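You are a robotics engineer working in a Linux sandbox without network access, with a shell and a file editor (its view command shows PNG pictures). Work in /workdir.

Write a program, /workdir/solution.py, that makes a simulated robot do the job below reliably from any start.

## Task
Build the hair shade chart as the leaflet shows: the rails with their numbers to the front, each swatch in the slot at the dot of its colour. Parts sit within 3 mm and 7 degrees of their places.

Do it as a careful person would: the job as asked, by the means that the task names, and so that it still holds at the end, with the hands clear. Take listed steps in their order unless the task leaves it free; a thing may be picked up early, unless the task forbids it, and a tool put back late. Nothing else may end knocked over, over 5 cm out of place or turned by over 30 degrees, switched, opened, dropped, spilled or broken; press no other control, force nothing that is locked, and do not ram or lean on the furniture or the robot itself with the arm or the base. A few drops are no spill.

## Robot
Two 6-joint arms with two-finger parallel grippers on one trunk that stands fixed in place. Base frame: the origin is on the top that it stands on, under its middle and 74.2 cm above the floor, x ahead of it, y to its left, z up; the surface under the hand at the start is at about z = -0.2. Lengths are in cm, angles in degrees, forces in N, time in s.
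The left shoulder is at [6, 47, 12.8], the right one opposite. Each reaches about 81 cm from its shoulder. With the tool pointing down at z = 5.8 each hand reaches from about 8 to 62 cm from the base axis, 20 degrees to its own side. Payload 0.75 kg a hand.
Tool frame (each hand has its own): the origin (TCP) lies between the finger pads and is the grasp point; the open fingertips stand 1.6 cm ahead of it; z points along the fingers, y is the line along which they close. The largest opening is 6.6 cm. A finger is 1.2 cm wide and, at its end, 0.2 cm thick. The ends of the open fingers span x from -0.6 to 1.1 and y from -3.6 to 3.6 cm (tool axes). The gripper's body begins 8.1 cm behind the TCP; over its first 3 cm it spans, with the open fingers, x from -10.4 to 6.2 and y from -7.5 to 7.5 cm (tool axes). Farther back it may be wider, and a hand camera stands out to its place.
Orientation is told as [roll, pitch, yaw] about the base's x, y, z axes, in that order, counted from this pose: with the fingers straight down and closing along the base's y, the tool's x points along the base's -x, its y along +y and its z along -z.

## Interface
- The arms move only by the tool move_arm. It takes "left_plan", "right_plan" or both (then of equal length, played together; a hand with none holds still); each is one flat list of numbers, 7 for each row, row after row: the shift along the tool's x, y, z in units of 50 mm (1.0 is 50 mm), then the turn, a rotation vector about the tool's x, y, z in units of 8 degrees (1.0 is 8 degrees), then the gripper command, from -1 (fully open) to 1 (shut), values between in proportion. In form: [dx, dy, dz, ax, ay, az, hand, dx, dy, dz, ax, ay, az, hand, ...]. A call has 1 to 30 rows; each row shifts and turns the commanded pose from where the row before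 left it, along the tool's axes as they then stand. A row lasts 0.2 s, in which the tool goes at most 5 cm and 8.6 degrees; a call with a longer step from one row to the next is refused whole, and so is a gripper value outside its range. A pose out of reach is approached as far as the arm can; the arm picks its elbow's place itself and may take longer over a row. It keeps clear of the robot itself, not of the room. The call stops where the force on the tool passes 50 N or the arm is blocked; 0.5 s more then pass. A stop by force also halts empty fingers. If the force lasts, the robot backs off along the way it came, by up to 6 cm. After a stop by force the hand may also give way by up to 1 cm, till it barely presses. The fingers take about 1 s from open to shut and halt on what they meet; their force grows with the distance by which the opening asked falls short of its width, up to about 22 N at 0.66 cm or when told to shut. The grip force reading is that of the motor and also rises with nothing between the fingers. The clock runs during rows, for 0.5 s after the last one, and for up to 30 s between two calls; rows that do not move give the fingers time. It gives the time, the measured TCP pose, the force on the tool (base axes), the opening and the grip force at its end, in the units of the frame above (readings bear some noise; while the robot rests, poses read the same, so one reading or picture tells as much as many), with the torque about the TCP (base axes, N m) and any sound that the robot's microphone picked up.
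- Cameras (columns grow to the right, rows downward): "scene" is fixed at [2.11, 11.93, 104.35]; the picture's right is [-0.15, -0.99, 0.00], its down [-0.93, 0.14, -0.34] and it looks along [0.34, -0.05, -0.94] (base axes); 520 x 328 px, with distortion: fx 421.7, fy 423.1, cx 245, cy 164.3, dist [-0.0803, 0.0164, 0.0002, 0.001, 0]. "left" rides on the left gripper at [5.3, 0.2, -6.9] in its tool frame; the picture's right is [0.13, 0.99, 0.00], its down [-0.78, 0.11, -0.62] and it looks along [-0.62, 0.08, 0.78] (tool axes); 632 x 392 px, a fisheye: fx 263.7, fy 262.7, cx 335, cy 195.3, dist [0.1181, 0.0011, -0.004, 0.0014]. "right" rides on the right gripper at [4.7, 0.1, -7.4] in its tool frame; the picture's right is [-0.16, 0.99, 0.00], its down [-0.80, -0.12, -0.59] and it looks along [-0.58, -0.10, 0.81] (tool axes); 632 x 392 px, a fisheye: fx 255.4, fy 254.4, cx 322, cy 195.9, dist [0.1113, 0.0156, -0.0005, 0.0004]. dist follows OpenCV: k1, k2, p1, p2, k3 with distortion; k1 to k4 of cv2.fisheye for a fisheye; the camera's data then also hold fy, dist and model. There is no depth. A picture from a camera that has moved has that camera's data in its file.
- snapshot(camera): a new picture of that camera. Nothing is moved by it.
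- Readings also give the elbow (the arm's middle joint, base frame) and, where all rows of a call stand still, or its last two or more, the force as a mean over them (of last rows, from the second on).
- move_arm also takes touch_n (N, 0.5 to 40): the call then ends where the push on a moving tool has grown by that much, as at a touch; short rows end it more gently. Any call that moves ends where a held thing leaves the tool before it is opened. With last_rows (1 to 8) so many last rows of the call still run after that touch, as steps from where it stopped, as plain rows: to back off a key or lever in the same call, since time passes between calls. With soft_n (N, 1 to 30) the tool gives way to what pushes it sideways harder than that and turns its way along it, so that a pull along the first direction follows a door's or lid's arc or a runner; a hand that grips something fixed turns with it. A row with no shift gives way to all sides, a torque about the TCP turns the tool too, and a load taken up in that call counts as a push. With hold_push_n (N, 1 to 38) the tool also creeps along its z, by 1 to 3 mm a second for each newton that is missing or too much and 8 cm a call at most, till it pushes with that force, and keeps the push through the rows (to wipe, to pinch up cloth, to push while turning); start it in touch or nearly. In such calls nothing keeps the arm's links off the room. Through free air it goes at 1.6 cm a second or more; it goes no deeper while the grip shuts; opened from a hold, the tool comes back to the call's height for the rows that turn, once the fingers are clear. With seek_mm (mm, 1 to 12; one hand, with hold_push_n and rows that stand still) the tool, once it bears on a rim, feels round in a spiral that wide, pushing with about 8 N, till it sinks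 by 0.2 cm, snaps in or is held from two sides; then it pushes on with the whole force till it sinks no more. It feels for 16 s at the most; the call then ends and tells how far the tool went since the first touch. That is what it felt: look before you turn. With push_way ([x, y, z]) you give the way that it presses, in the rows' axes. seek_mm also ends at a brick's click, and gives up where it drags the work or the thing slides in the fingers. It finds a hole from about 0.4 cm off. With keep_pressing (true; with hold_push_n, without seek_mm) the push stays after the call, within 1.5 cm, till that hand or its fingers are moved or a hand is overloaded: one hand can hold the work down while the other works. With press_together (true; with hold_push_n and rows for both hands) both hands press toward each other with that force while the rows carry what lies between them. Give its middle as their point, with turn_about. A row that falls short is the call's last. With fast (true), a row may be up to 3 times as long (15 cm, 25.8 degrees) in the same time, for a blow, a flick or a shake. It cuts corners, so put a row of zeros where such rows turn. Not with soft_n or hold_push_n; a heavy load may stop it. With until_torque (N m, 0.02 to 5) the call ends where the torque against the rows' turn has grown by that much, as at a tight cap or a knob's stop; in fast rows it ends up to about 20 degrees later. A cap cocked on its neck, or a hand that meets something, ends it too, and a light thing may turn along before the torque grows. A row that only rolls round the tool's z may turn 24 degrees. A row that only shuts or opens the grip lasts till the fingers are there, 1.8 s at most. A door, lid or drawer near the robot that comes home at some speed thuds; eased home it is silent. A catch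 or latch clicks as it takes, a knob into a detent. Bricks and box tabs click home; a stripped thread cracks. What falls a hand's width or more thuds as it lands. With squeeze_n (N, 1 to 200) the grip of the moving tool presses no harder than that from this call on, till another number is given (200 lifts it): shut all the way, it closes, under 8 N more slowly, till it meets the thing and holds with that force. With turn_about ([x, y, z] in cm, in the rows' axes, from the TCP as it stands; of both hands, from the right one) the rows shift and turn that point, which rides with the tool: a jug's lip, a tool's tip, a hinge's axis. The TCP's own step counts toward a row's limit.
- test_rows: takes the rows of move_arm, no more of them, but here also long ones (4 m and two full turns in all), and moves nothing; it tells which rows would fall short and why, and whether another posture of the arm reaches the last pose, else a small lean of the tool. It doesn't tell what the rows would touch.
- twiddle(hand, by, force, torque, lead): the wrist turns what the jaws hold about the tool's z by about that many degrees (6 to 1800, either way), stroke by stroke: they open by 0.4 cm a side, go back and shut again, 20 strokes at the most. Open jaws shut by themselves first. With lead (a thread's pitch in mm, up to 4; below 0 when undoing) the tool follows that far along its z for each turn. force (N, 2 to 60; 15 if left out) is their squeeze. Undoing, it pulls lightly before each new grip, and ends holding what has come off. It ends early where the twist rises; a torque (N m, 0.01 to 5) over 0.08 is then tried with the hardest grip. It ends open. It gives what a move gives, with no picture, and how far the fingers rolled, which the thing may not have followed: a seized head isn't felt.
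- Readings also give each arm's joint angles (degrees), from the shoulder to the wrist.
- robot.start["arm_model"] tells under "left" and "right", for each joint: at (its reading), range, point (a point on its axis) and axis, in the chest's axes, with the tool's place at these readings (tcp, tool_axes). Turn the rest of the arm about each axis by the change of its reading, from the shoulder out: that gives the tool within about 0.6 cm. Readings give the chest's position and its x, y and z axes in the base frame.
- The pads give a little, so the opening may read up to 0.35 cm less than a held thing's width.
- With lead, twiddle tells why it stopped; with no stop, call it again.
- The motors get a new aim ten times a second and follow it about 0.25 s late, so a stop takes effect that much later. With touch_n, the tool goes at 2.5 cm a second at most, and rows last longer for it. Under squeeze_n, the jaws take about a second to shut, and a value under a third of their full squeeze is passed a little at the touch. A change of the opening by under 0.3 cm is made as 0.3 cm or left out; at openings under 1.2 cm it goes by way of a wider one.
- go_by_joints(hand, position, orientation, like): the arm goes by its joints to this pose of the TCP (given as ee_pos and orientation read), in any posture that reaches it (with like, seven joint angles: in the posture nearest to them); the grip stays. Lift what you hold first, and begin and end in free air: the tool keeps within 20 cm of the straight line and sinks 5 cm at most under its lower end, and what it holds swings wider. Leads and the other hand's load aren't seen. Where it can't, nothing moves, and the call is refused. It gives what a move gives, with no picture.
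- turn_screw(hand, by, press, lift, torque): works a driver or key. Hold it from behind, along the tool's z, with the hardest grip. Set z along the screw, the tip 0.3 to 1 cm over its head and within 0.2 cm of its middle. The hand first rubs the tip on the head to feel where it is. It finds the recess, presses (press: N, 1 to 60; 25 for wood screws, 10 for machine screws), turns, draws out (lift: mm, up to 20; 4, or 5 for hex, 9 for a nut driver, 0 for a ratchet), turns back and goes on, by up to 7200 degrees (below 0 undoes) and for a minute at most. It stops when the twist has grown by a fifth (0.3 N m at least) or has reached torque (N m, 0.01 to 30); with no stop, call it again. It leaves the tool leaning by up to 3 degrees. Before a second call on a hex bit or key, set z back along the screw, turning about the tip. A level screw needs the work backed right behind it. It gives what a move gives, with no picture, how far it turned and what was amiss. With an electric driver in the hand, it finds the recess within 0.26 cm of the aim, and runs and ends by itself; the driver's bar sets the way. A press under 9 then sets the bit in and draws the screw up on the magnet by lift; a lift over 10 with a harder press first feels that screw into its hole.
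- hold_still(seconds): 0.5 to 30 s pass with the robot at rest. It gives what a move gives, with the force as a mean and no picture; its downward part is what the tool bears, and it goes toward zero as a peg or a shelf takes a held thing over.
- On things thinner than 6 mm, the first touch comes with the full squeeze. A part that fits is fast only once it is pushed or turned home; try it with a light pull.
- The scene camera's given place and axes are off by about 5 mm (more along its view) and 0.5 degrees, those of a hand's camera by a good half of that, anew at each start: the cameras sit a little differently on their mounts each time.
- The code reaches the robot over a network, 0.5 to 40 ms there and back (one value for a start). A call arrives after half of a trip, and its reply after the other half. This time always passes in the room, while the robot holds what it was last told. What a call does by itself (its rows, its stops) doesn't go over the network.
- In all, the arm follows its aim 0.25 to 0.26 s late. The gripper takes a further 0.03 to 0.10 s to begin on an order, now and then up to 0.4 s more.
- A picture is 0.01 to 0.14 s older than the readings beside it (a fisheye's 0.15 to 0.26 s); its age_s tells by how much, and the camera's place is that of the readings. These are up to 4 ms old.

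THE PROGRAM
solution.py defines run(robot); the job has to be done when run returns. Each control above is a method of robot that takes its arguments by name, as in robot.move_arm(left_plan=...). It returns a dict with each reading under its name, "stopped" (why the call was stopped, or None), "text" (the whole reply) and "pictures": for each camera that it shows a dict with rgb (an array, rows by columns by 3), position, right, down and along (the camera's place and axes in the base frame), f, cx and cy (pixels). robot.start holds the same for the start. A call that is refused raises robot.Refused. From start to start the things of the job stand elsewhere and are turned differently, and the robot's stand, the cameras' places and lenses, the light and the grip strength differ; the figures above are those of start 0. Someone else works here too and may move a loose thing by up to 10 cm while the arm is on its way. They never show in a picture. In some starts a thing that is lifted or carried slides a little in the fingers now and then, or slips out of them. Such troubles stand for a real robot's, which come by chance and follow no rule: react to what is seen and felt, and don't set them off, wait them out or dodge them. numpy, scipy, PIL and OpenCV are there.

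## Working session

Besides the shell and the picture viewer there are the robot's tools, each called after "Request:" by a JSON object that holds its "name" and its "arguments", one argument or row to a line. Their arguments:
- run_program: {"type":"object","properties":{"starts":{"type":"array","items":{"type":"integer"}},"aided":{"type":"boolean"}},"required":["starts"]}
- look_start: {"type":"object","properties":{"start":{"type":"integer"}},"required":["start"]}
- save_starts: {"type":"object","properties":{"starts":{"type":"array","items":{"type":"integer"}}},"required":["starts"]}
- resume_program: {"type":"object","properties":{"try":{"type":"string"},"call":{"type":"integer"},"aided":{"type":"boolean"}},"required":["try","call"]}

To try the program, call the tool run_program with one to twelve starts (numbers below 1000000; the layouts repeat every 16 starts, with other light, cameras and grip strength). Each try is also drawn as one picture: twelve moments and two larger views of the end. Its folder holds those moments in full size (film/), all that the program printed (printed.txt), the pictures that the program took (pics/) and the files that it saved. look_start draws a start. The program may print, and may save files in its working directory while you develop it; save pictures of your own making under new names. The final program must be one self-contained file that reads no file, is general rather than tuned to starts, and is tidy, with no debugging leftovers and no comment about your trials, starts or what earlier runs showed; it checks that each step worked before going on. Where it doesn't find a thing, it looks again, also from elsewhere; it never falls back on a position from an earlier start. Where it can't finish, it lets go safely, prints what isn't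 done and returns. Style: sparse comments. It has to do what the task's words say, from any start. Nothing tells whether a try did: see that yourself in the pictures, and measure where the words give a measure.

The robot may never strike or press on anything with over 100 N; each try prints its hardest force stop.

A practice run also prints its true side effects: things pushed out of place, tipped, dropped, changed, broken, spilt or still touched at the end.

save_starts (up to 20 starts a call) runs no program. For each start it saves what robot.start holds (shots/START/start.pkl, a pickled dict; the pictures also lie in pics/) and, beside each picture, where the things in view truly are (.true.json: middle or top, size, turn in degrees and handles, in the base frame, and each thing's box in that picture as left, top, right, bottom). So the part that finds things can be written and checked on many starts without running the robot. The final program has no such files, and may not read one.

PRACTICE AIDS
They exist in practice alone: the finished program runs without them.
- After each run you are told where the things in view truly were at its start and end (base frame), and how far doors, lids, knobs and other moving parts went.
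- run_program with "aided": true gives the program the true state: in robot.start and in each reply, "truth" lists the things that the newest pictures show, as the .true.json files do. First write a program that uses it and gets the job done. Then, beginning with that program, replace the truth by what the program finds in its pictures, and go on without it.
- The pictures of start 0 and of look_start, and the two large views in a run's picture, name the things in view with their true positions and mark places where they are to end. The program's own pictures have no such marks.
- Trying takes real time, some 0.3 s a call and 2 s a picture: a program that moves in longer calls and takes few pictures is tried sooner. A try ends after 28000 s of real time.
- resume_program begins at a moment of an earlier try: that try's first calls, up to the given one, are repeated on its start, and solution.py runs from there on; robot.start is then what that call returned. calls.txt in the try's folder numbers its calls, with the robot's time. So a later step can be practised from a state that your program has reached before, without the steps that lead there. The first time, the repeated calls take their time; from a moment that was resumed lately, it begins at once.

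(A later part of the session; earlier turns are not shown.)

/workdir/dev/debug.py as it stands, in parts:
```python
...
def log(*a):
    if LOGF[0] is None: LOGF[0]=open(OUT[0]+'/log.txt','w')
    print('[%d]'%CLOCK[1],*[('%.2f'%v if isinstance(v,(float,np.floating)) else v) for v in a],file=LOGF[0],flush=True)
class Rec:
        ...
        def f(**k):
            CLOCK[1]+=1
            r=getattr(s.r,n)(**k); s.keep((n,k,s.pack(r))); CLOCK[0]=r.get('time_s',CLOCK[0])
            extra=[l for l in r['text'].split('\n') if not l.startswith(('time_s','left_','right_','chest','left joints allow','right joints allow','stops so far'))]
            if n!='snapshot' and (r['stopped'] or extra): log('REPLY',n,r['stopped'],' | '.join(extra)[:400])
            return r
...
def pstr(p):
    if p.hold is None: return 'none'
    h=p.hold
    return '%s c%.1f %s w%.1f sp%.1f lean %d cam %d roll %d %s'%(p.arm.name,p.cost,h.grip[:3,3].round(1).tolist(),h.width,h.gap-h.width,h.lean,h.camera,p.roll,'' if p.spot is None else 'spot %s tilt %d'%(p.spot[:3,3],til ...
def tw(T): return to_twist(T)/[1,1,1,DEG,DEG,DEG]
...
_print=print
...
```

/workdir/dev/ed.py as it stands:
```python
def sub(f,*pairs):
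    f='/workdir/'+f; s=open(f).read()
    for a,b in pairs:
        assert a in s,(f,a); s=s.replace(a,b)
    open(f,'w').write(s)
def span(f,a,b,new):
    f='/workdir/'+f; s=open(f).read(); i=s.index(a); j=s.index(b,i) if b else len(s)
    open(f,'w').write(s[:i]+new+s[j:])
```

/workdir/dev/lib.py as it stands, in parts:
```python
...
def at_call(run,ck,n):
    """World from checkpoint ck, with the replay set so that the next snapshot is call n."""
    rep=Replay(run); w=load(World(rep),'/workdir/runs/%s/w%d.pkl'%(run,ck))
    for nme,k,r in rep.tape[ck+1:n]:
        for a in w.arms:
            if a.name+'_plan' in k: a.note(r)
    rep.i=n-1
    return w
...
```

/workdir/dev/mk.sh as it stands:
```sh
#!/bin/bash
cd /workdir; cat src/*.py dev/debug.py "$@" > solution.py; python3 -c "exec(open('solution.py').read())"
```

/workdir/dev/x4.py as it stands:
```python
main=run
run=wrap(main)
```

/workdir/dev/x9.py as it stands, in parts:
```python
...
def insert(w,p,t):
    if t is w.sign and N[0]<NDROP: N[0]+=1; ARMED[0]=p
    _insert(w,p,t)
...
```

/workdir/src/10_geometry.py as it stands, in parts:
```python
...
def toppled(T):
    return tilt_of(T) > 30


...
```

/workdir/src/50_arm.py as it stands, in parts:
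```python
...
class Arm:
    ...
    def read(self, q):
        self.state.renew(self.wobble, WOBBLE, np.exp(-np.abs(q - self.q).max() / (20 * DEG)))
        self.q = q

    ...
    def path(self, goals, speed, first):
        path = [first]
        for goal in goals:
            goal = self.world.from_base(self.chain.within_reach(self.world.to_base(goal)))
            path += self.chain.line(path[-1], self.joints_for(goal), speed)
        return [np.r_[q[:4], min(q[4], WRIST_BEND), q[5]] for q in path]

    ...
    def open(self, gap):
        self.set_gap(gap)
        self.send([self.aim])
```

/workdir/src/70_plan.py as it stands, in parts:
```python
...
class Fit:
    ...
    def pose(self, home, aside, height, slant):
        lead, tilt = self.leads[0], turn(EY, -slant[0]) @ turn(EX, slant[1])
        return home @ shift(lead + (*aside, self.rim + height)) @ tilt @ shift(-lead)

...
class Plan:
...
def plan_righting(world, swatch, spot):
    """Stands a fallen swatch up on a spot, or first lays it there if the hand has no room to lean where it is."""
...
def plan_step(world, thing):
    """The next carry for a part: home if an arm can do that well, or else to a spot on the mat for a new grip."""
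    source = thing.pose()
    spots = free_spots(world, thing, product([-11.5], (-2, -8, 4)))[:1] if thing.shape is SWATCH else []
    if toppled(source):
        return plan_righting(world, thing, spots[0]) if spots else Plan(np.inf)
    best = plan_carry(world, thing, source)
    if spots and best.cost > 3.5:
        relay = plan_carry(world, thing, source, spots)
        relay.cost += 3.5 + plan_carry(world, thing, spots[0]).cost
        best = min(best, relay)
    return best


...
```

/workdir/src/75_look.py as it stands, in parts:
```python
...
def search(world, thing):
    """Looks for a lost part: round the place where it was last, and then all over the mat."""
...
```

Request:
{"name": "run_program", "arguments": {
  "starts": [0,1,2,3,4,5,6,7,8,9],
  "aided": true
}}

```text
start 0: the program ran to its end; ended at 428 s after 113 calls; force stops 0; side effects: none; picture: runs/032_start0/film.png
truly, at the start (base frame, cm): header sign middle [45.9, 39.4, 5.9], turned 96.0 degrees; natural shade rail middle [38.5, 39.6, 1.4], turned 88.0 degrees; hair swatch middle [37.3, -13.0, 4.1], turned 96.0 degrees; hair swatch middle [29.8, -23.3, 4.1], turned -84.0 degrees; hair swatch middle [38.2, -22.5, 4.1], turned 90.0 degrees; hair swatch middle [28.8, -13.8, 4.1], turned -84.0 degrees; hair swatch middle [38.7, -27.2, 4.1], turned -84.0 degrees; warm shade rail middle [29.1, 39.0, 1.4], turned 96.0 degrees; hair swatch middle [45.7, -12.1, 4.1], turned 96.0 degrees; hair swatch middle [45.2, -7.4, 4.1], turned 96.0 degrees; hair swatch middle [29.3, -18.5, 4.1], turned -84.0 degrees; hair swatch middle [30.3, -28.0, 4.1], turned -84.0 degrees; hair swatch middle [39.7, -16.6, 4.1], turned 94.0 degrees; cool shade rail middle [22.2, 38.4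, 1.4], turned -84.0 degrees; hair swatch middle [46.6, -21.6, 4.1], turned 96.0 degrees; hair swatch middle [28.4, -9.0, 4.1], turned -84.0 degrees
truly, at the end (base frame, cm): header sign middle [46.3, 39.4, 2.9], turned 87.0 degrees; natural shade rail middle [38.5, 39.6, 1.4], turned 88.0 degrees; hair swatch middle [37.3, -13.0, 4.1], turned 96.0 degrees; hair swatch middle [29.8, -23.3, 4.1], turned -84.0 degrees; hair swatch middle [38.2, -22.5, 4.1], turned 90.0 degrees; hair swatch middle [28.8, -13.8, 4.1], turned -84.0 degrees; hair swatch middle [38.7, -27.2, 4.1], turned -84.0 degrees; warm shade rail middle [29.1, 39.0, 1.4], turned 96.0 degrees; hair swatch middle [45.7, -12.1, 4.1], turned 96.0 degrees; hair swatch middle [45.2, -7.4, 4.1], turned 96.0 degrees; hair swatch middle [29.3, -18.5, 4.1], turned -84.0 degrees; hair swatch middle [30.3, -28.0, 4.1], turned -84.0 degrees; hair swatch middle [39.7, -16.6, 4.1], turned 94.0 degrees; cool shade rail middle [22.2, 38.4, 1.4], turned -84.0 degrees; hair swatch middle [46.6, -21.6, 4.1], turned 96.0 degrees; hair swatch middle [28.4, -9.0, 4.1], turned -84.0 degrees
header sign: injected
Not in place: sign

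start 1: the program ran to its end; ended at 741 s after 179 calls; force stops 0; side effects: none; picture: runs/032_start1/film.png
truly, at the start (base frame, cm): header sign middle [43.7, 38.6, 5.3], turned 96.0 degrees; natural shade rail middle [37.5, 38.1, 0.9], turned 106.0 degrees; hair swatch middle [37.5, -18.3, 3.5], turned 96.0 degrees; hair swatch middle [29.7, -23.7, 3.5], turned -84.0 degrees; hair swatch middle [40.5, -25.5, 3.5], turned -110.0 degrees; hair swatch middle [28.8, -14.4, 3.5], turned -84.0 degrees; hair swatch middle [45.2, -12.8, 3.5], turned 96.0 degrees; warm shade rail middle [30.4, 37.5, 0.9], turned 98.0 degrees; hair swatch middle [48.6, -25.6, 3.5], turned 89.0 degrees; hair swatch middle [37.9, -22.9, 3.5], turned -84.0 degrees; hair swatch middle [29.2, -19.0, 3.5], turned -84.0 degrees; hair swatch middle [30.1, -28.3, 3.5], turned -84.0 degrees; hair swatch middle [36.6, -9.0, 3.5], turned 96.0 degrees; cool shade rail middle [22.4, 36.6, 0.9], turned -84.0 degrees; hair swatch middle [46.1, -22.1, 3.5], turned -84.0 degrees; hair swatch middle [28.3, -9.8, 3.5], turned -84.0 degrees
truly, at the end (base frame, cm): header sign middle [37.7, 35.7, 2.3], turned 96.0 degrees; natural shade rail middle [37.5, 38.1, 0.9], turned 106.0 degrees; hair swatch middle [37.5, -18.3, 3.5], turned 96.0 degrees; hair swatch middle [29.7, -23.7, 3.5], turned -84.0 degrees; hair swatch middle [40.5, -25.5, 3.5], turned -110.0 degrees; hair swatch middle [28.8, -14.4, 3.5], turned -84.0 degrees; hair swatch middle [45.2, -12.8, 3.5], turned 96.0 degrees; warm shade rail middle [30.4, 37.5, 0.9], turned 98.0 degrees; hair swatch middle [48.6, -25.6, 3.5], turned 89.0 degrees; hair swatch middle [37.9, -22.9, 3.5], turned -84.0 degrees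; hair swatch middle [29.2, -19.0, 3.5], turned -84.0 degrees; hair swatch middle [30.1, -28.3, 3.5], turned -84.0 degrees; hair swatch middle [36.6, -9.0, 3.5], turned 96.0 degrees; cool shade rail middle [22.4, 36.6, 0.9], turned -84.0 degrees; hair swatch middle [46.1, -22.1, 3.5], turned -84.0 degrees; hair swatch middle [28.3, -9.8, 3.5], turned -84.0 degrees
header sign: injected
Not in place: sign

start 2: the program ran to its end; ended at 249 s after 102 calls; force stops 0; side effects: none; picture: runs/032_start2/film.png
truly, at the start (base frame, cm): header sign middle [42.6, 32.9, 5.3], turned 96.0 degrees; natural shade rail middle [30.5, 30.5, 0.9], turned 96.0 degrees; hair swatch middle [41.0, -33.5, 3.5], turned 97.0 degrees; hair swatch middle [32.0, -29.8, 3.5], turned -83.0 degrees; hair swatch middle [39.2, -19.3, 3.5], turned -83.0 degrees; hair swatch middle [30.8, -20.4, 3.5], turned -83.0 degrees; hair swatch middle [44.8, -14.1, 3.5], turned 98.0 degrees; warm shade rail middle [36.6, 33.1, 0.9], turned 97.0 degrees; hair swatch middle [38.6, -14.6, 3.5], turned 97.0 degrees; hair swatch middle [38.1, -27.9, 3.5], turned -90.0 degrees; hair swatch middle [31.4, -25.1, 3.5], turned -83.0 degrees; hair swatch middle [32.6, -34.5, 3.5], turned -83.0 degrees; hair swatch middle [47.5, -18.3, 3.5], turned -83.0 degrees; cool shade rail middle [22.8, 31.4, 0.9], turned -83.0 degrees; hair swatch middle [47.2, -33.9, 3.5], turned 87.0 degrees; hair swatch middle [30.2, -15.7, 3.5], turned -83.0 degrees
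truly, at the end (base frame, cm): header sign middle [44.2, 5.0, 10.5], turned 97.0 degrees; natural shade rail middle [30.5, 30.5, 0.9], turned 96.0 degrees; hair swatch middle [41.0, -33.5, 3.5], turned 97.0 degrees; hair swatch middle [32.0, -29.8, 3.5], turned -83.0 degrees; hair swatch middle [39.2, -19.3, 3.5], turned -83.0 degrees; hair swatch middle [30.8, -20.4, 3.5], turned -83.0 degrees; hair swatch middle [44.8, -14.1, 3.5], turned 98.0 degrees; warm shade rail middle [36.6, 33.1, 0.9], turned 97.0 degrees; hair swatch middle [38.6, -14.6, 3.5], turned 97.0 degrees; hair swatch middle [38.1, -27.9, 3.5], turned -90.0 degrees; hair swatch middle [31.4, -25.1, 3.5], turned -83.0 degrees; hair swatch middle [32.6, -34.5, 3.5], turned -83.0 degrees; hair swatch middle [47.5, -18.3, 3.5], turned -83.0 degrees; cool shade rail middle [22.8, 31.4, 0.9], turned -83.0 degrees; hair swatch middle [47.2, -33.9, 3.5], turned 87.0 degrees; hair swatch middle [30.2, -15.7, 3.5], turned -83.0 degrees
header sign: injected
The chart is complete.

start 3: the simulator could not run this start; take another

start 4: the program ran to its end; ended at 169 s after 60 calls; force stops 0; side effects: none; picture: runs/032_start4/film.png
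truly, at the start (base frame, cm): header sign middle [37.0, 28.7, 5.4], turned 99.0 degrees; natural shade rail middle [31.5, 24.8, 1.2], turned -84.0 degrees; hair swatch middle [45.8, -34.7, 3.6], turned 99.0 degrees; hair swatch middle [29.5, -32.8, 3.6], turned -81.0 degrees; hair swatch middle [43.7, -21.5, 3.6], turned 99.0 degrees; hair swatch middle [28.1, -24.0, 3.6], turned -81.0 degrees; hair swatch middle [44.4, -25.9, 3.6], turned 101.0 degrees; warm shade rail middle [25.5, 25.3, 1.2], turned -81.0 degrees; hair swatch middle [35.3, -33.3, 3.6], turned 111.0 degrees; hair swatch middle [38.0, -35.9, 3.6], turned -81.0 degrees; hair swatch middle [28.8, -28.4, 3.6], turned -81.0 degrees; hair swatch middle [30.2, -37.2, 3.6], turned -81.0 degrees; hair swatch middle [35.2, -18.3, 3.6], turned 101.0 degrees; cool shade rail middle [19.0, 24.2, 1.2], turned -81.0 degrees; hair swatch middle [42.2, -30.7, 3.6], turned -75.0 degrees; hair swatch middle [27.4, -19.6, 3.6], turned -81.0 degrees
truly, at the end (base frame, cm): header sign middle [37.6, 17.8, 9.3], turned 99.0 degrees; natural shade rail middle [31.5, 24.8, 1.2], turned -84.0 degrees; hair swatch middle [45.8, -34.7, 3.6], turned 99.0 degrees; hair swatch middle [29.5, -32.8, 3.6], turned -81.0 degrees; hair swatch middle [43.7, -21.5, 3.6], turned 99.0 degrees; hair swatch middle [28.1, -24.0, 3.6], turned -81.0 degrees; hair swatch middle [44.4, -25.9, 3.6], turned 101.0 degrees; warm shade rail middle [25.5, 25.3, 1.2], turned -81.0 degrees; hair swatch middle [35.3, -33.3, 3.6], turned 111.0 degrees; hair swatch middle [38.0, -35.9, 3.6], turned -81.0 degrees; hair swatch middle [28.8, -28.4, 3.6], turned -81.0 degrees; hair swatch middle [30.2, -37.2, 3.6], turned -81.0 degrees; hair swatch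 middle [35.2, -18.3, 3.6], turned 101.0 degrees; cool shade rail middle [19.1, 24.2, 1.2], turned -81.0 degrees; hair swatch middle [42.2, -30.7, 3.6], turned -75.0 degrees; hair swatch middle [27.4, -19.6, 3.6], turned -81.0 degrees
header sign: injected
Not in place: sign

start 5: the program ran to its end; ended at 209 s after 84 calls; force stops 0; side effects: none; picture: runs/032_start5/film.png
truly, at the start (base frame, cm): header sign middle [49.8, 32.1, 5.6], turned 85.0 degrees; natural shade rail middle [41.8, 31.1, 1.1], turned -93.0 degrees; hair swatch middle [40.0, -33.9, 3.8], turned -95.0 degrees; hair swatch middle [23.7, -27.6, 3.8], turned -95.0 degrees; hair swatch middle [33.4, -14.2, 3.8], turned -93.0 degrees; hair swatch middle [24.6, -18.1, 3.8], turned -95.0 degrees; hair swatch middle [41.4, -19.7, 3.8], turned 85.0 degrees; warm shade rail middle [35.0, 33.5, 1.1], turned -95.0 degrees; hair swatch middle [40.9, -24.4, 3.8], turned -95.0 degrees; hair swatch middle [38.2, -27.2, 3.8], turned -103.0 degrees; hair swatch middle [24.1, -22.8, 3.8], turned -95.0 degrees; hair swatch middle [23.2, -32.3, 3.8], turned -95.0 degrees; hair swatch middle [32.1, -28.4, 3.8], turned -101.0 degrees; cool shade rail middle [28.1, 34.2, 1.1], turned -95.0 degrees; hair swatch middle [33.0, -18.9, 3.8], turned -95.0 degrees; hair swatch middle [25.0, -13.4, 3.8], turned -95.0 degrees
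truly, at the end (base frame, cm): header sign middle [43.4, 3.9, 10.8], turned 85.0 degrees; natural shade rail middle [41.8, 31.1, 1.1], turned -93.0 degrees; hair swatch middle [40.0, -33.9, 3.8], turned -95.0 degrees; hair swatch middle [23.7, -27.6, 3.8], turned -95.0 degrees; hair swatch middle [33.4, -14.2, 3.8], turned -93.0 degrees; hair swatch middle [24.6, -18.1, 3.8], turned -95.0 degrees; hair swatch middle [41.4, -19.7, 3.8], turned 85.0 degrees; warm shade rail middle [35.0, 33.5, 1.1], turned -95.0 degrees; hair swatch middle [40.9, -24.5, 3.8], turned -95.0 degrees; hair swatch middle [38.2, -27.2, 3.8], turned -103.0 degrees; hair swatch middle [24.1, -22.8, 3.8], turned -95.0 degrees; hair swatch middle [23.2, -32.3, 3.8], turned -95.0 degrees; hair swatch middle [32.1, -28.4, 3.8], turned -101.0 degrees; cool shade rail middle [28.1, 34.2, 1.1], turned -95.0 degrees; hair swatch middle [33.0, -18.9, 3.8], turned -95.0 degrees; hair swatch middle [25.0, -13.4, 3.8], turned -95.0 degrees
header sign: injected
The chart is complete.

start 6: the program ran to its end; ended at 250 s after 101 calls; force stops 0; side effects: none; picture: runs/032_start6/film.png
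truly, at the start (base frame, cm): header sign middle [46.6, 30.5, 5.4], turned 88.0 degrees; natural shade rail middle [39.1, 29.1, 1.2], turned -84.0 degrees; hair swatch middle [31.2, -31.7, 3.7], turned -115.0 degrees; hair swatch middle [25.5, -28.3, 3.7], turned -92.0 degrees; hair swatch middle [39.6, -18.0, 3.7], turned 107.0 degrees; hair swatch middle [25.7, -19.2, 3.7], turned -92.0 degrees; hair swatch middle [43.8, -27.9, 3.7], turned -106.0 degrees; warm shade rail middle [32.3, 30.9, 1.2], turned -92.0 degrees; hair swatch middle [38.6, -33.1, 3.7], turned 114.0 degrees; hair swatch middle [33.7, -24.0, 3.7], turned -92.0 degrees; hair swatch middle [25.6, -23.8, 3.7], turned -92.0 degrees; hair swatch middle [25.3, -32.9, 3.7], turned -92.0 degrees; hair swatch middle [33.6, -28.6, 3.7], turned -93.0 degrees; cool shade rail middle [25.6, 31.1, 1.2], turned -92.0 degrees; hair swatch middle [42.0, -15.1, 3.7], turned -94.0 degrees; hair swatch middle [25.8, -14.6, 3.7], turned -92.0 degrees
truly, at the end (base frame, cm): header sign middle [42.3, 3.0, 10.4], turned 89.0 degrees; natural shade rail middle [39.1, 29.1, 1.2], turned -84.0 degrees; hair swatch middle [31.2, -31.7, 3.7], turned -115.0 degrees; hair swatch middle [25.5, -28.4, 3.7], turned -92.0 degrees; hair swatch middle [39.6, -18.0, 3.7], turned 107.0 degrees; hair swatch middle [25.7, -19.2, 3.7], turned -92.0 degrees; hair swatch middle [43.8, -27.9, 3.7], turned -106.0 degrees; warm shade rail middle [32.3, 30.9, 1.2], turned -92.0 degrees; hair swatch middle [38.6, -33.1, 3.7], turned 114.0 degrees; hair swatch middle [33.7, -24.0, 3.7], turned -92.0 degrees; hair swatch middle [25.6, -23.8, 3.7], turned -92.0 degrees; hair swatch middle [25.3, -32.9, 3.7], turned -92.0 degrees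; hair swatch middle [33.6, -28.6, 3.7], turned -93.0 degrees; cool shade rail middle [25.6, 31.1, 1.2], turned -92.0 degrees; hair swatch middle [42.0, -15.1, 3.7], turned -94.0 degrees; hair swatch middle [25.8, -14.6, 3.7], turned -92.0 degrees
header sign: injected
The chart is complete.

start 7: the program ran to its end; ended at 246 s after 106 calls; force stops 0; side effects: none; picture: runs/032_start7/film.png
truly, at the start (base frame, cm): header sign middle [41.9, 24.8, 5.2], turned 95.0 degrees; natural shade rail middle [35.5, 23.5, 1.0], turned -84.0 degrees; hair swatch middle [42.7, -24.6, 3.5], turned 95.0 degrees; hair swatch middle [27.6, -34.8, 3.5], turned -85.0 degrees; hair swatch middle [42.3, -20.1, 3.5], turned 95.0 degrees; hair swatch middle [26.9, -25.9, 3.5], turned -85.0 degrees; hair swatch middle [46.1, -37.6, 3.5], turned 81.0 degrees; warm shade rail middle [27.5, 24.8, 1.0], turned -84.0 degrees; hair swatch middle [40.9, -28.1, 3.5], turned 95.0 degrees; hair swatch middle [35.9, -38.6, 3.5], turned -85.0 degrees; hair swatch middle [27.3, -30.4, 3.5], turned -85.0 degrees; hair swatch middle [28.0, -39.3, 3.5], turned -85.0 degrees; hair swatch middle [35.2, -29.7, 3.5], turned 88.0 degrees; cool shade rail middle [21.4, 23.1, 1.0], turned -85.0 degrees; hair swatch middle [34.4, -20.7, 3.5], turned -85.0 degrees; hair swatch middle [26.5, -21.4, 3.5], turned -85.0 degrees
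truly, at the end (base frame, cm): header sign middle [40.7, -2.5, 10.0], turned 95.0 degrees; natural shade rail middle [35.5, 23.5, 1.0], turned -84.0 degrees; hair swatch middle [42.7, -24.6, 3.5], turned 95.0 degrees; hair swatch middle [27.7, -34.8, 3.5], turned -85.0 degrees; hair swatch middle [42.3, -20.1, 3.5], turned 95.0 degrees; hair swatch middle [26.9, -25.9, 3.5], turned -85.0 degrees; hair swatch middle [46.1, -37.6, 3.5], turned 81.0 degrees; warm shade rail middle [27.5, 24.8, 1.0], turned -84.0 degrees; hair swatch middle [40.9, -28.1, 3.5], turned 95.0 degrees; hair swatch middle [35.9, -38.6, 3.5], turned -85.0 degrees; hair swatch middle [27.3, -30.4, 3.5], turned -85.0 degrees; hair swatch middle [28.0, -39.3, 3.5], turned -85.0 degrees; hair swatch middle [35.2, -29.7, 3.5], turned 88.0 degrees; cool shade rail middle [21.4, 23.1, 1.0], turned -85.0 degrees; hair swatch middle [34.4, -20.7, 3.5], turned -85.0 degrees; hair swatch middle [26.5, -21.4, 3.5], turned -85.0 degrees
header sign: injected
The chart is complete.

start 8: the program ran to its end; ended at 425 s after 111 calls; force stops 0; side effects: none; picture: runs/032_start8/film.png
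truly, at the start (base frame, cm): header sign middle [47.5, 28.2, 5.4], turned 84.0 degrees; natural shade rail middle [32.7, 29.8, 0.9], turned 84.0 degrees; hair swatch middle [28.6, -16.6, 3.6], turned -105.0 degrees; hair swatch middle [20.8, -31.0, 3.6], turned -96.0 degrees; hair swatch middle [29.6, -27.1, 3.6], turned 88.0 degrees; hair swatch middle [21.8, -21.5, 3.6], turned -96.0 degrees; hair swatch middle [27.0, -30.6, 3.6], turned -85.0 degrees; warm shade rail middle [39.5, 30.0, 0.9], turned 90.0 degrees; hair swatch middle [37.5, -32.7, 3.6], turned -96.0 degrees; hair swatch middle [28.6, -36.6, 3.6], turned -96.0 degrees; hair swatch middle [21.3, -26.2, 3.6], turned -96.0 degrees; hair swatch middle [20.3, -35.7, 3.6], turned -96.0 degrees; hair swatch middle [35.9, -27.0, 3.6], turned 76.0 degrees; cool shade rail middle [25.9, 30.5, 0.9], turned -96.0 degrees; hair swatch middle [37.0, -37.5, 3.6], turned -93.0 degrees; hair swatch middle [22.3, -16.8, 3.6], turned -96.0 degrees
truly, at the end (base frame, cm): header sign middle [41.6, 19.8, 5.1], turned 101.0 degrees; natural shade rail middle [32.7, 29.8, 0.9], turned 84.0 degrees; hair swatch middle [28.6, -16.6, 3.6], turned -105.0 degrees; hair swatch middle [20.8, -31.0, 3.6], turned -96.0 degrees; hair swatch middle [29.6, -27.1, 3.6], turned 88.0 degrees; hair swatch middle [21.8, -21.5, 3.6], turned -96.0 degrees; hair swatch middle [27.0, -30.6, 3.6], turned -85.0 degrees; warm shade rail middle [39.5, 30.1, 0.9], turned 90.0 degrees; hair swatch middle [37.5, -32.7, 3.6], turned -96.0 degrees; hair swatch middle [28.6, -36.6, 3.6], turned -96.0 degrees; hair swatch middle [21.3, -26.2, 3.6], turned -96.0 degrees; hair swatch middle [20.3, -35.7, 3.6], turned -96.0 degrees; hair swatch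 middle [35.9, -27.0, 3.6], turned 76.0 degrees; cool shade rail middle [25.9, 30.5, 0.9], turned -96.0 degrees; hair swatch middle [37.0, -37.5, 3.6], turned -93.0 degrees; hair swatch middle [22.3, -16.8, 3.6], turned -96.0 degrees
header sign: injected
Not in place: sign

start 9: the program ran to its end; ended at 427 s after 112 calls; force stops 0; side effects: none; picture: runs/032_start9/film.png
truly, at the start (base frame, cm): header sign middle [48.7, 26.1, 5.6], turned 76.0 degrees; natural shade rail middle [34.8, 31.0, 1.2], turned 72.0 degrees; hair swatch middle [23.5, -25.3, 3.8], turned 76.0 degrees; hair swatch middle [14.3, -27.8, 3.8], turned -104.0 degrees; hair swatch middle [25.8, -16.3, 3.8], turned -104.0 degrees; hair swatch middle [16.6, -18.8, 3.8], turned -104.0 degrees; hair swatch middle [29.2, -36.4, 3.8], turned -102.0 degrees; warm shade rail middle [41.1, 28.1, 1.2], turned 76.0 degrees; hair swatch middle [31.5, -27.4, 3.8], turned -108.0 degrees; hair swatch middle [30.4, -31.9, 3.8], turned 76.0 degrees; hair swatch middle [15.5, -23.3, 3.8], turned -104.0 degrees; hair swatch middle [13.2, -32.4, 3.8], turned -104.0 degrees; hair swatch middle [21.2, -34.4, 3.8], turned -104.0 degrees; cool shade rail middle [27.9, 31.4, 1.2], turned -104.0 degrees; hair swatch middle [32.7, -22.9, 3.8], turned -102.0 degrees; hair swatch middle [17.8, -14.2, 3.8], turned -104.0 degrees
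truly, at the end (base frame, cm): header sign middle [51.3, 24.6, 2.4], turned 63.0 degrees; natural shade rail middle [34.8, 31.0, 1.2], turned 72.0 degrees; hair swatch middle [23.5, -25.3, 3.8], turned 76.0 degrees; hair swatch middle [14.3, -27.8, 3.8], turned -104.0 degrees; hair swatch middle [25.8, -16.3, 3.8], turned -104.0 degrees; hair swatch middle [16.6, -18.8, 3.8], turned -104.0 degrees; hair swatch middle [29.2, -36.4, 3.8], turned -102.0 degrees; warm shade rail middle [41.1, 28.1, 1.2], turned 76.0 degrees; hair swatch middle [31.5, -27.4, 3.8], turned -108.0 degrees; hair swatch middle [30.4, -31.9, 3.8], turned 76.0 degrees; hair swatch middle [15.5, -23.3, 3.8], turned -104.0 degrees; hair swatch middle [13.2, -32.4, 3.8], turned -104.0 degrees; hair swatch middle [21.2, -34.4, 3.8], turned -104.0 degrees; cool shade rail middle [27.9, 31.4, 1.2], turned -104.0 degrees; hair swatch middle [32.7, -22.9, 3.8], turned -102.0 degrees; hair swatch middle [17.8, -14.2, 3.8], turned -104.0 degrees
header sign: injected
Not in place: sign
```

```bash
cd /workdir && for s in 0 1 4 8 9; do echo $s; grep -E "DROP|SEARCH|FOUND|=====" runs/032_start$s/log.txt | cut -c1-110; done; ls runs/032_start4/film | head -20; python3 - <<'E'
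import cv2,glob,numpy as np
ims=[]
for s in (0,1,4,8,9):
    fs=sorted(glob.glob(f'/workdir/runs/032_start{s}/v*.jpg'))
    import re
    n=int(re.search(r'\[(\d+)\] SEARCH',open(f'/workdir/runs/032_start{s}/log.txt').read()).group(1))
    fs=[f for f in fs if int(f[-8:-4])>n]
    ims+=[cv2.resize(cv2.imread(f),None,fx=.55,fy=.55) for f in (fs[0],fs[2],fs[4])]
cv2.imwrite('/workdir/tmp/v.png',np.vstack([np.hstack(ims[i:i+3]) for i in range(0,15,3)]))
E
```

```text
0
[31] ===== header sign left c-0.2 [0.0, 0.0, 8.7] w0.5 sp2.0 lean 10 cam 1 roll 0 
[43] DROP at row 4 of 23
[46] SEARCH header sign [ 14.04  27.58]
[111] FOUND False
1
[31] ===== header sign left c-0.2 [0.0, 0.0, 8.7] w0.5 sp2.0 lean 10 cam 1 roll 0 
[43] DROP at row 7 of 23
[46] SEARCH header sign [ 11.35  22.90]
[111] FOUND False
[111] SEARCH natural rail [  3.59  29.30]
[177] FOUND False
4
[31] ===== header sign left c0.8 [0.0, 0.0, 8.7] w0.5 sp2.0 lean 25 cam 1 roll 0 
[43] DROP at row 16 of 26
[46] SEARCH header sign [ 8.95  5.68]
[57] FOUND [  9.01  16.32   5.01 -30.49  -0.04   0.34]
8
[31] ===== header sign left c1.3 [0.0, 0.0, 8.7] w0.5 sp2.0 lean 32 cam 1 roll 0 
[43] DROP at row 10 of 22
[46] SEARCH header sign [ 10.41  13.36]
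[109] FOUND False
9
[31] ===== header sign left c1.1 [0.0, 0.0, 8.7] w0.5 sp2.0 lean 25 cam 1 roll 0 
[43] DROP at row 5 of 21
[46] SEARCH header sign [ 11.93  26.05]
[110] FOUND False
00_0s.png
01_16s.png
02_21s.png
03_42s.png
04_56s.png
05_64s.png
06_84s.png
07_90s.png
08_102s.png
09_121s.png
10_129s.png
11_169s.png
```

View /workdir/tmp/v.png

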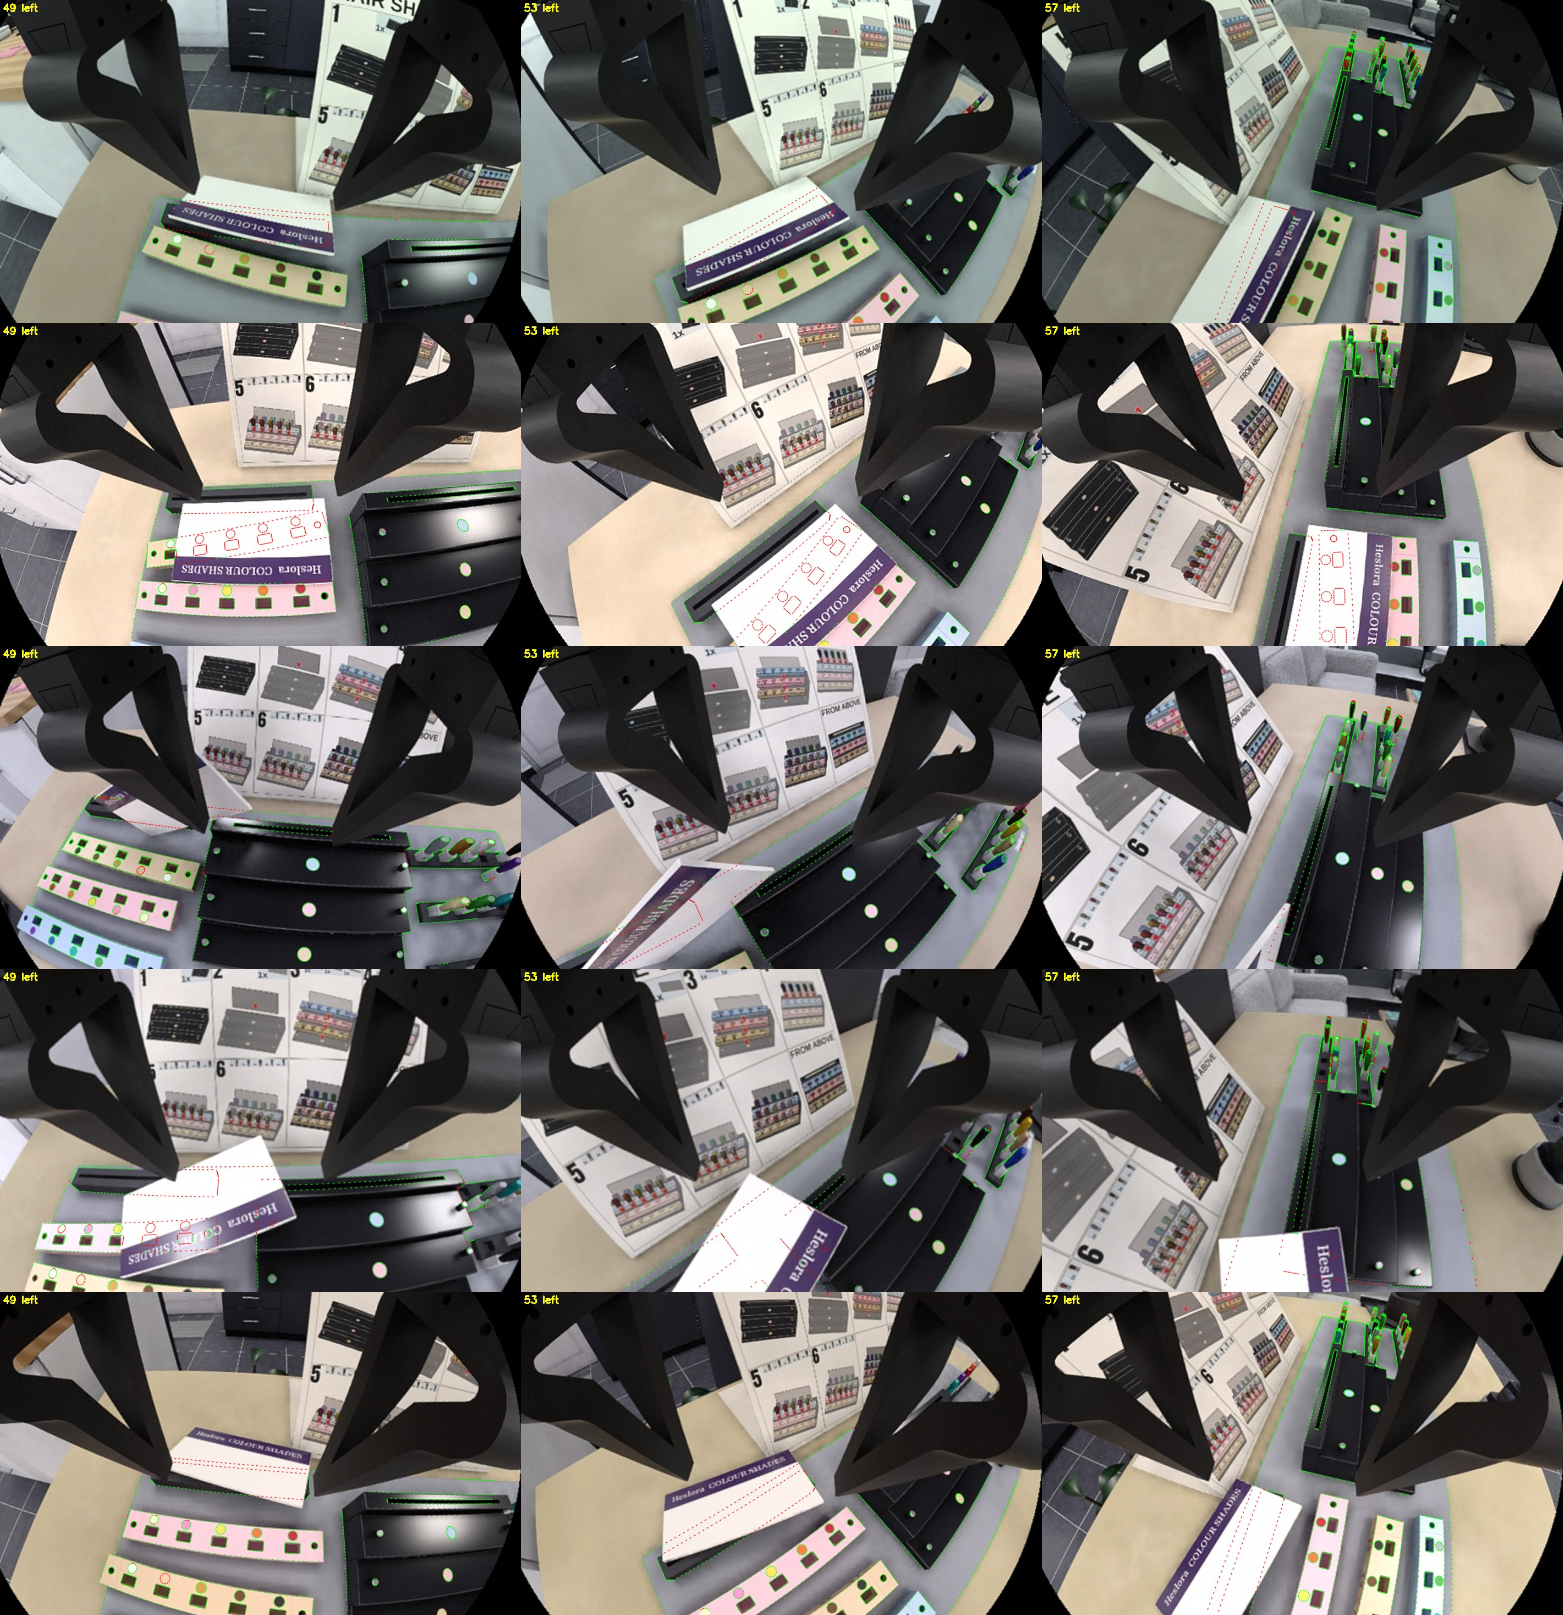

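```bash
cd /workdir && python3 - <<'E'
import sys; sys.path.insert(0,'dev')
from ed import *
sub('src/70_plan.py',("""    if toppled(source):
        return plan_righting(world, thing, spots[0]) if spots else Plan(np.inf)
""","""    if spots and toppled(source):
        return plan_righting(world, thing, spots[0])
"""))
E
export OMP_NUM_THREADS=1; cat > tmp/t.py <<'E'
exec(open('/workdir/dev/lib.py').read())
w=at_call('032_start4',46,47)
LOGF[0]=io.StringIO()
search(w,w.sign)
_print(tw(w.sign.pose()),pstr(plan_step(w,w.sign)))
E
python3 tmp/t.py
```

```text
[  9.01  16.32   5.01 -30.50  -0.04   0.34] left c0.8 [0.0, 0.0, 8.7] w0.5 sp2.0 lean 25 cam 1 roll 0 
```

```bash
cd /workdir && bash dev/mk.sh dev/x4.py
```

```text
(no output)
```

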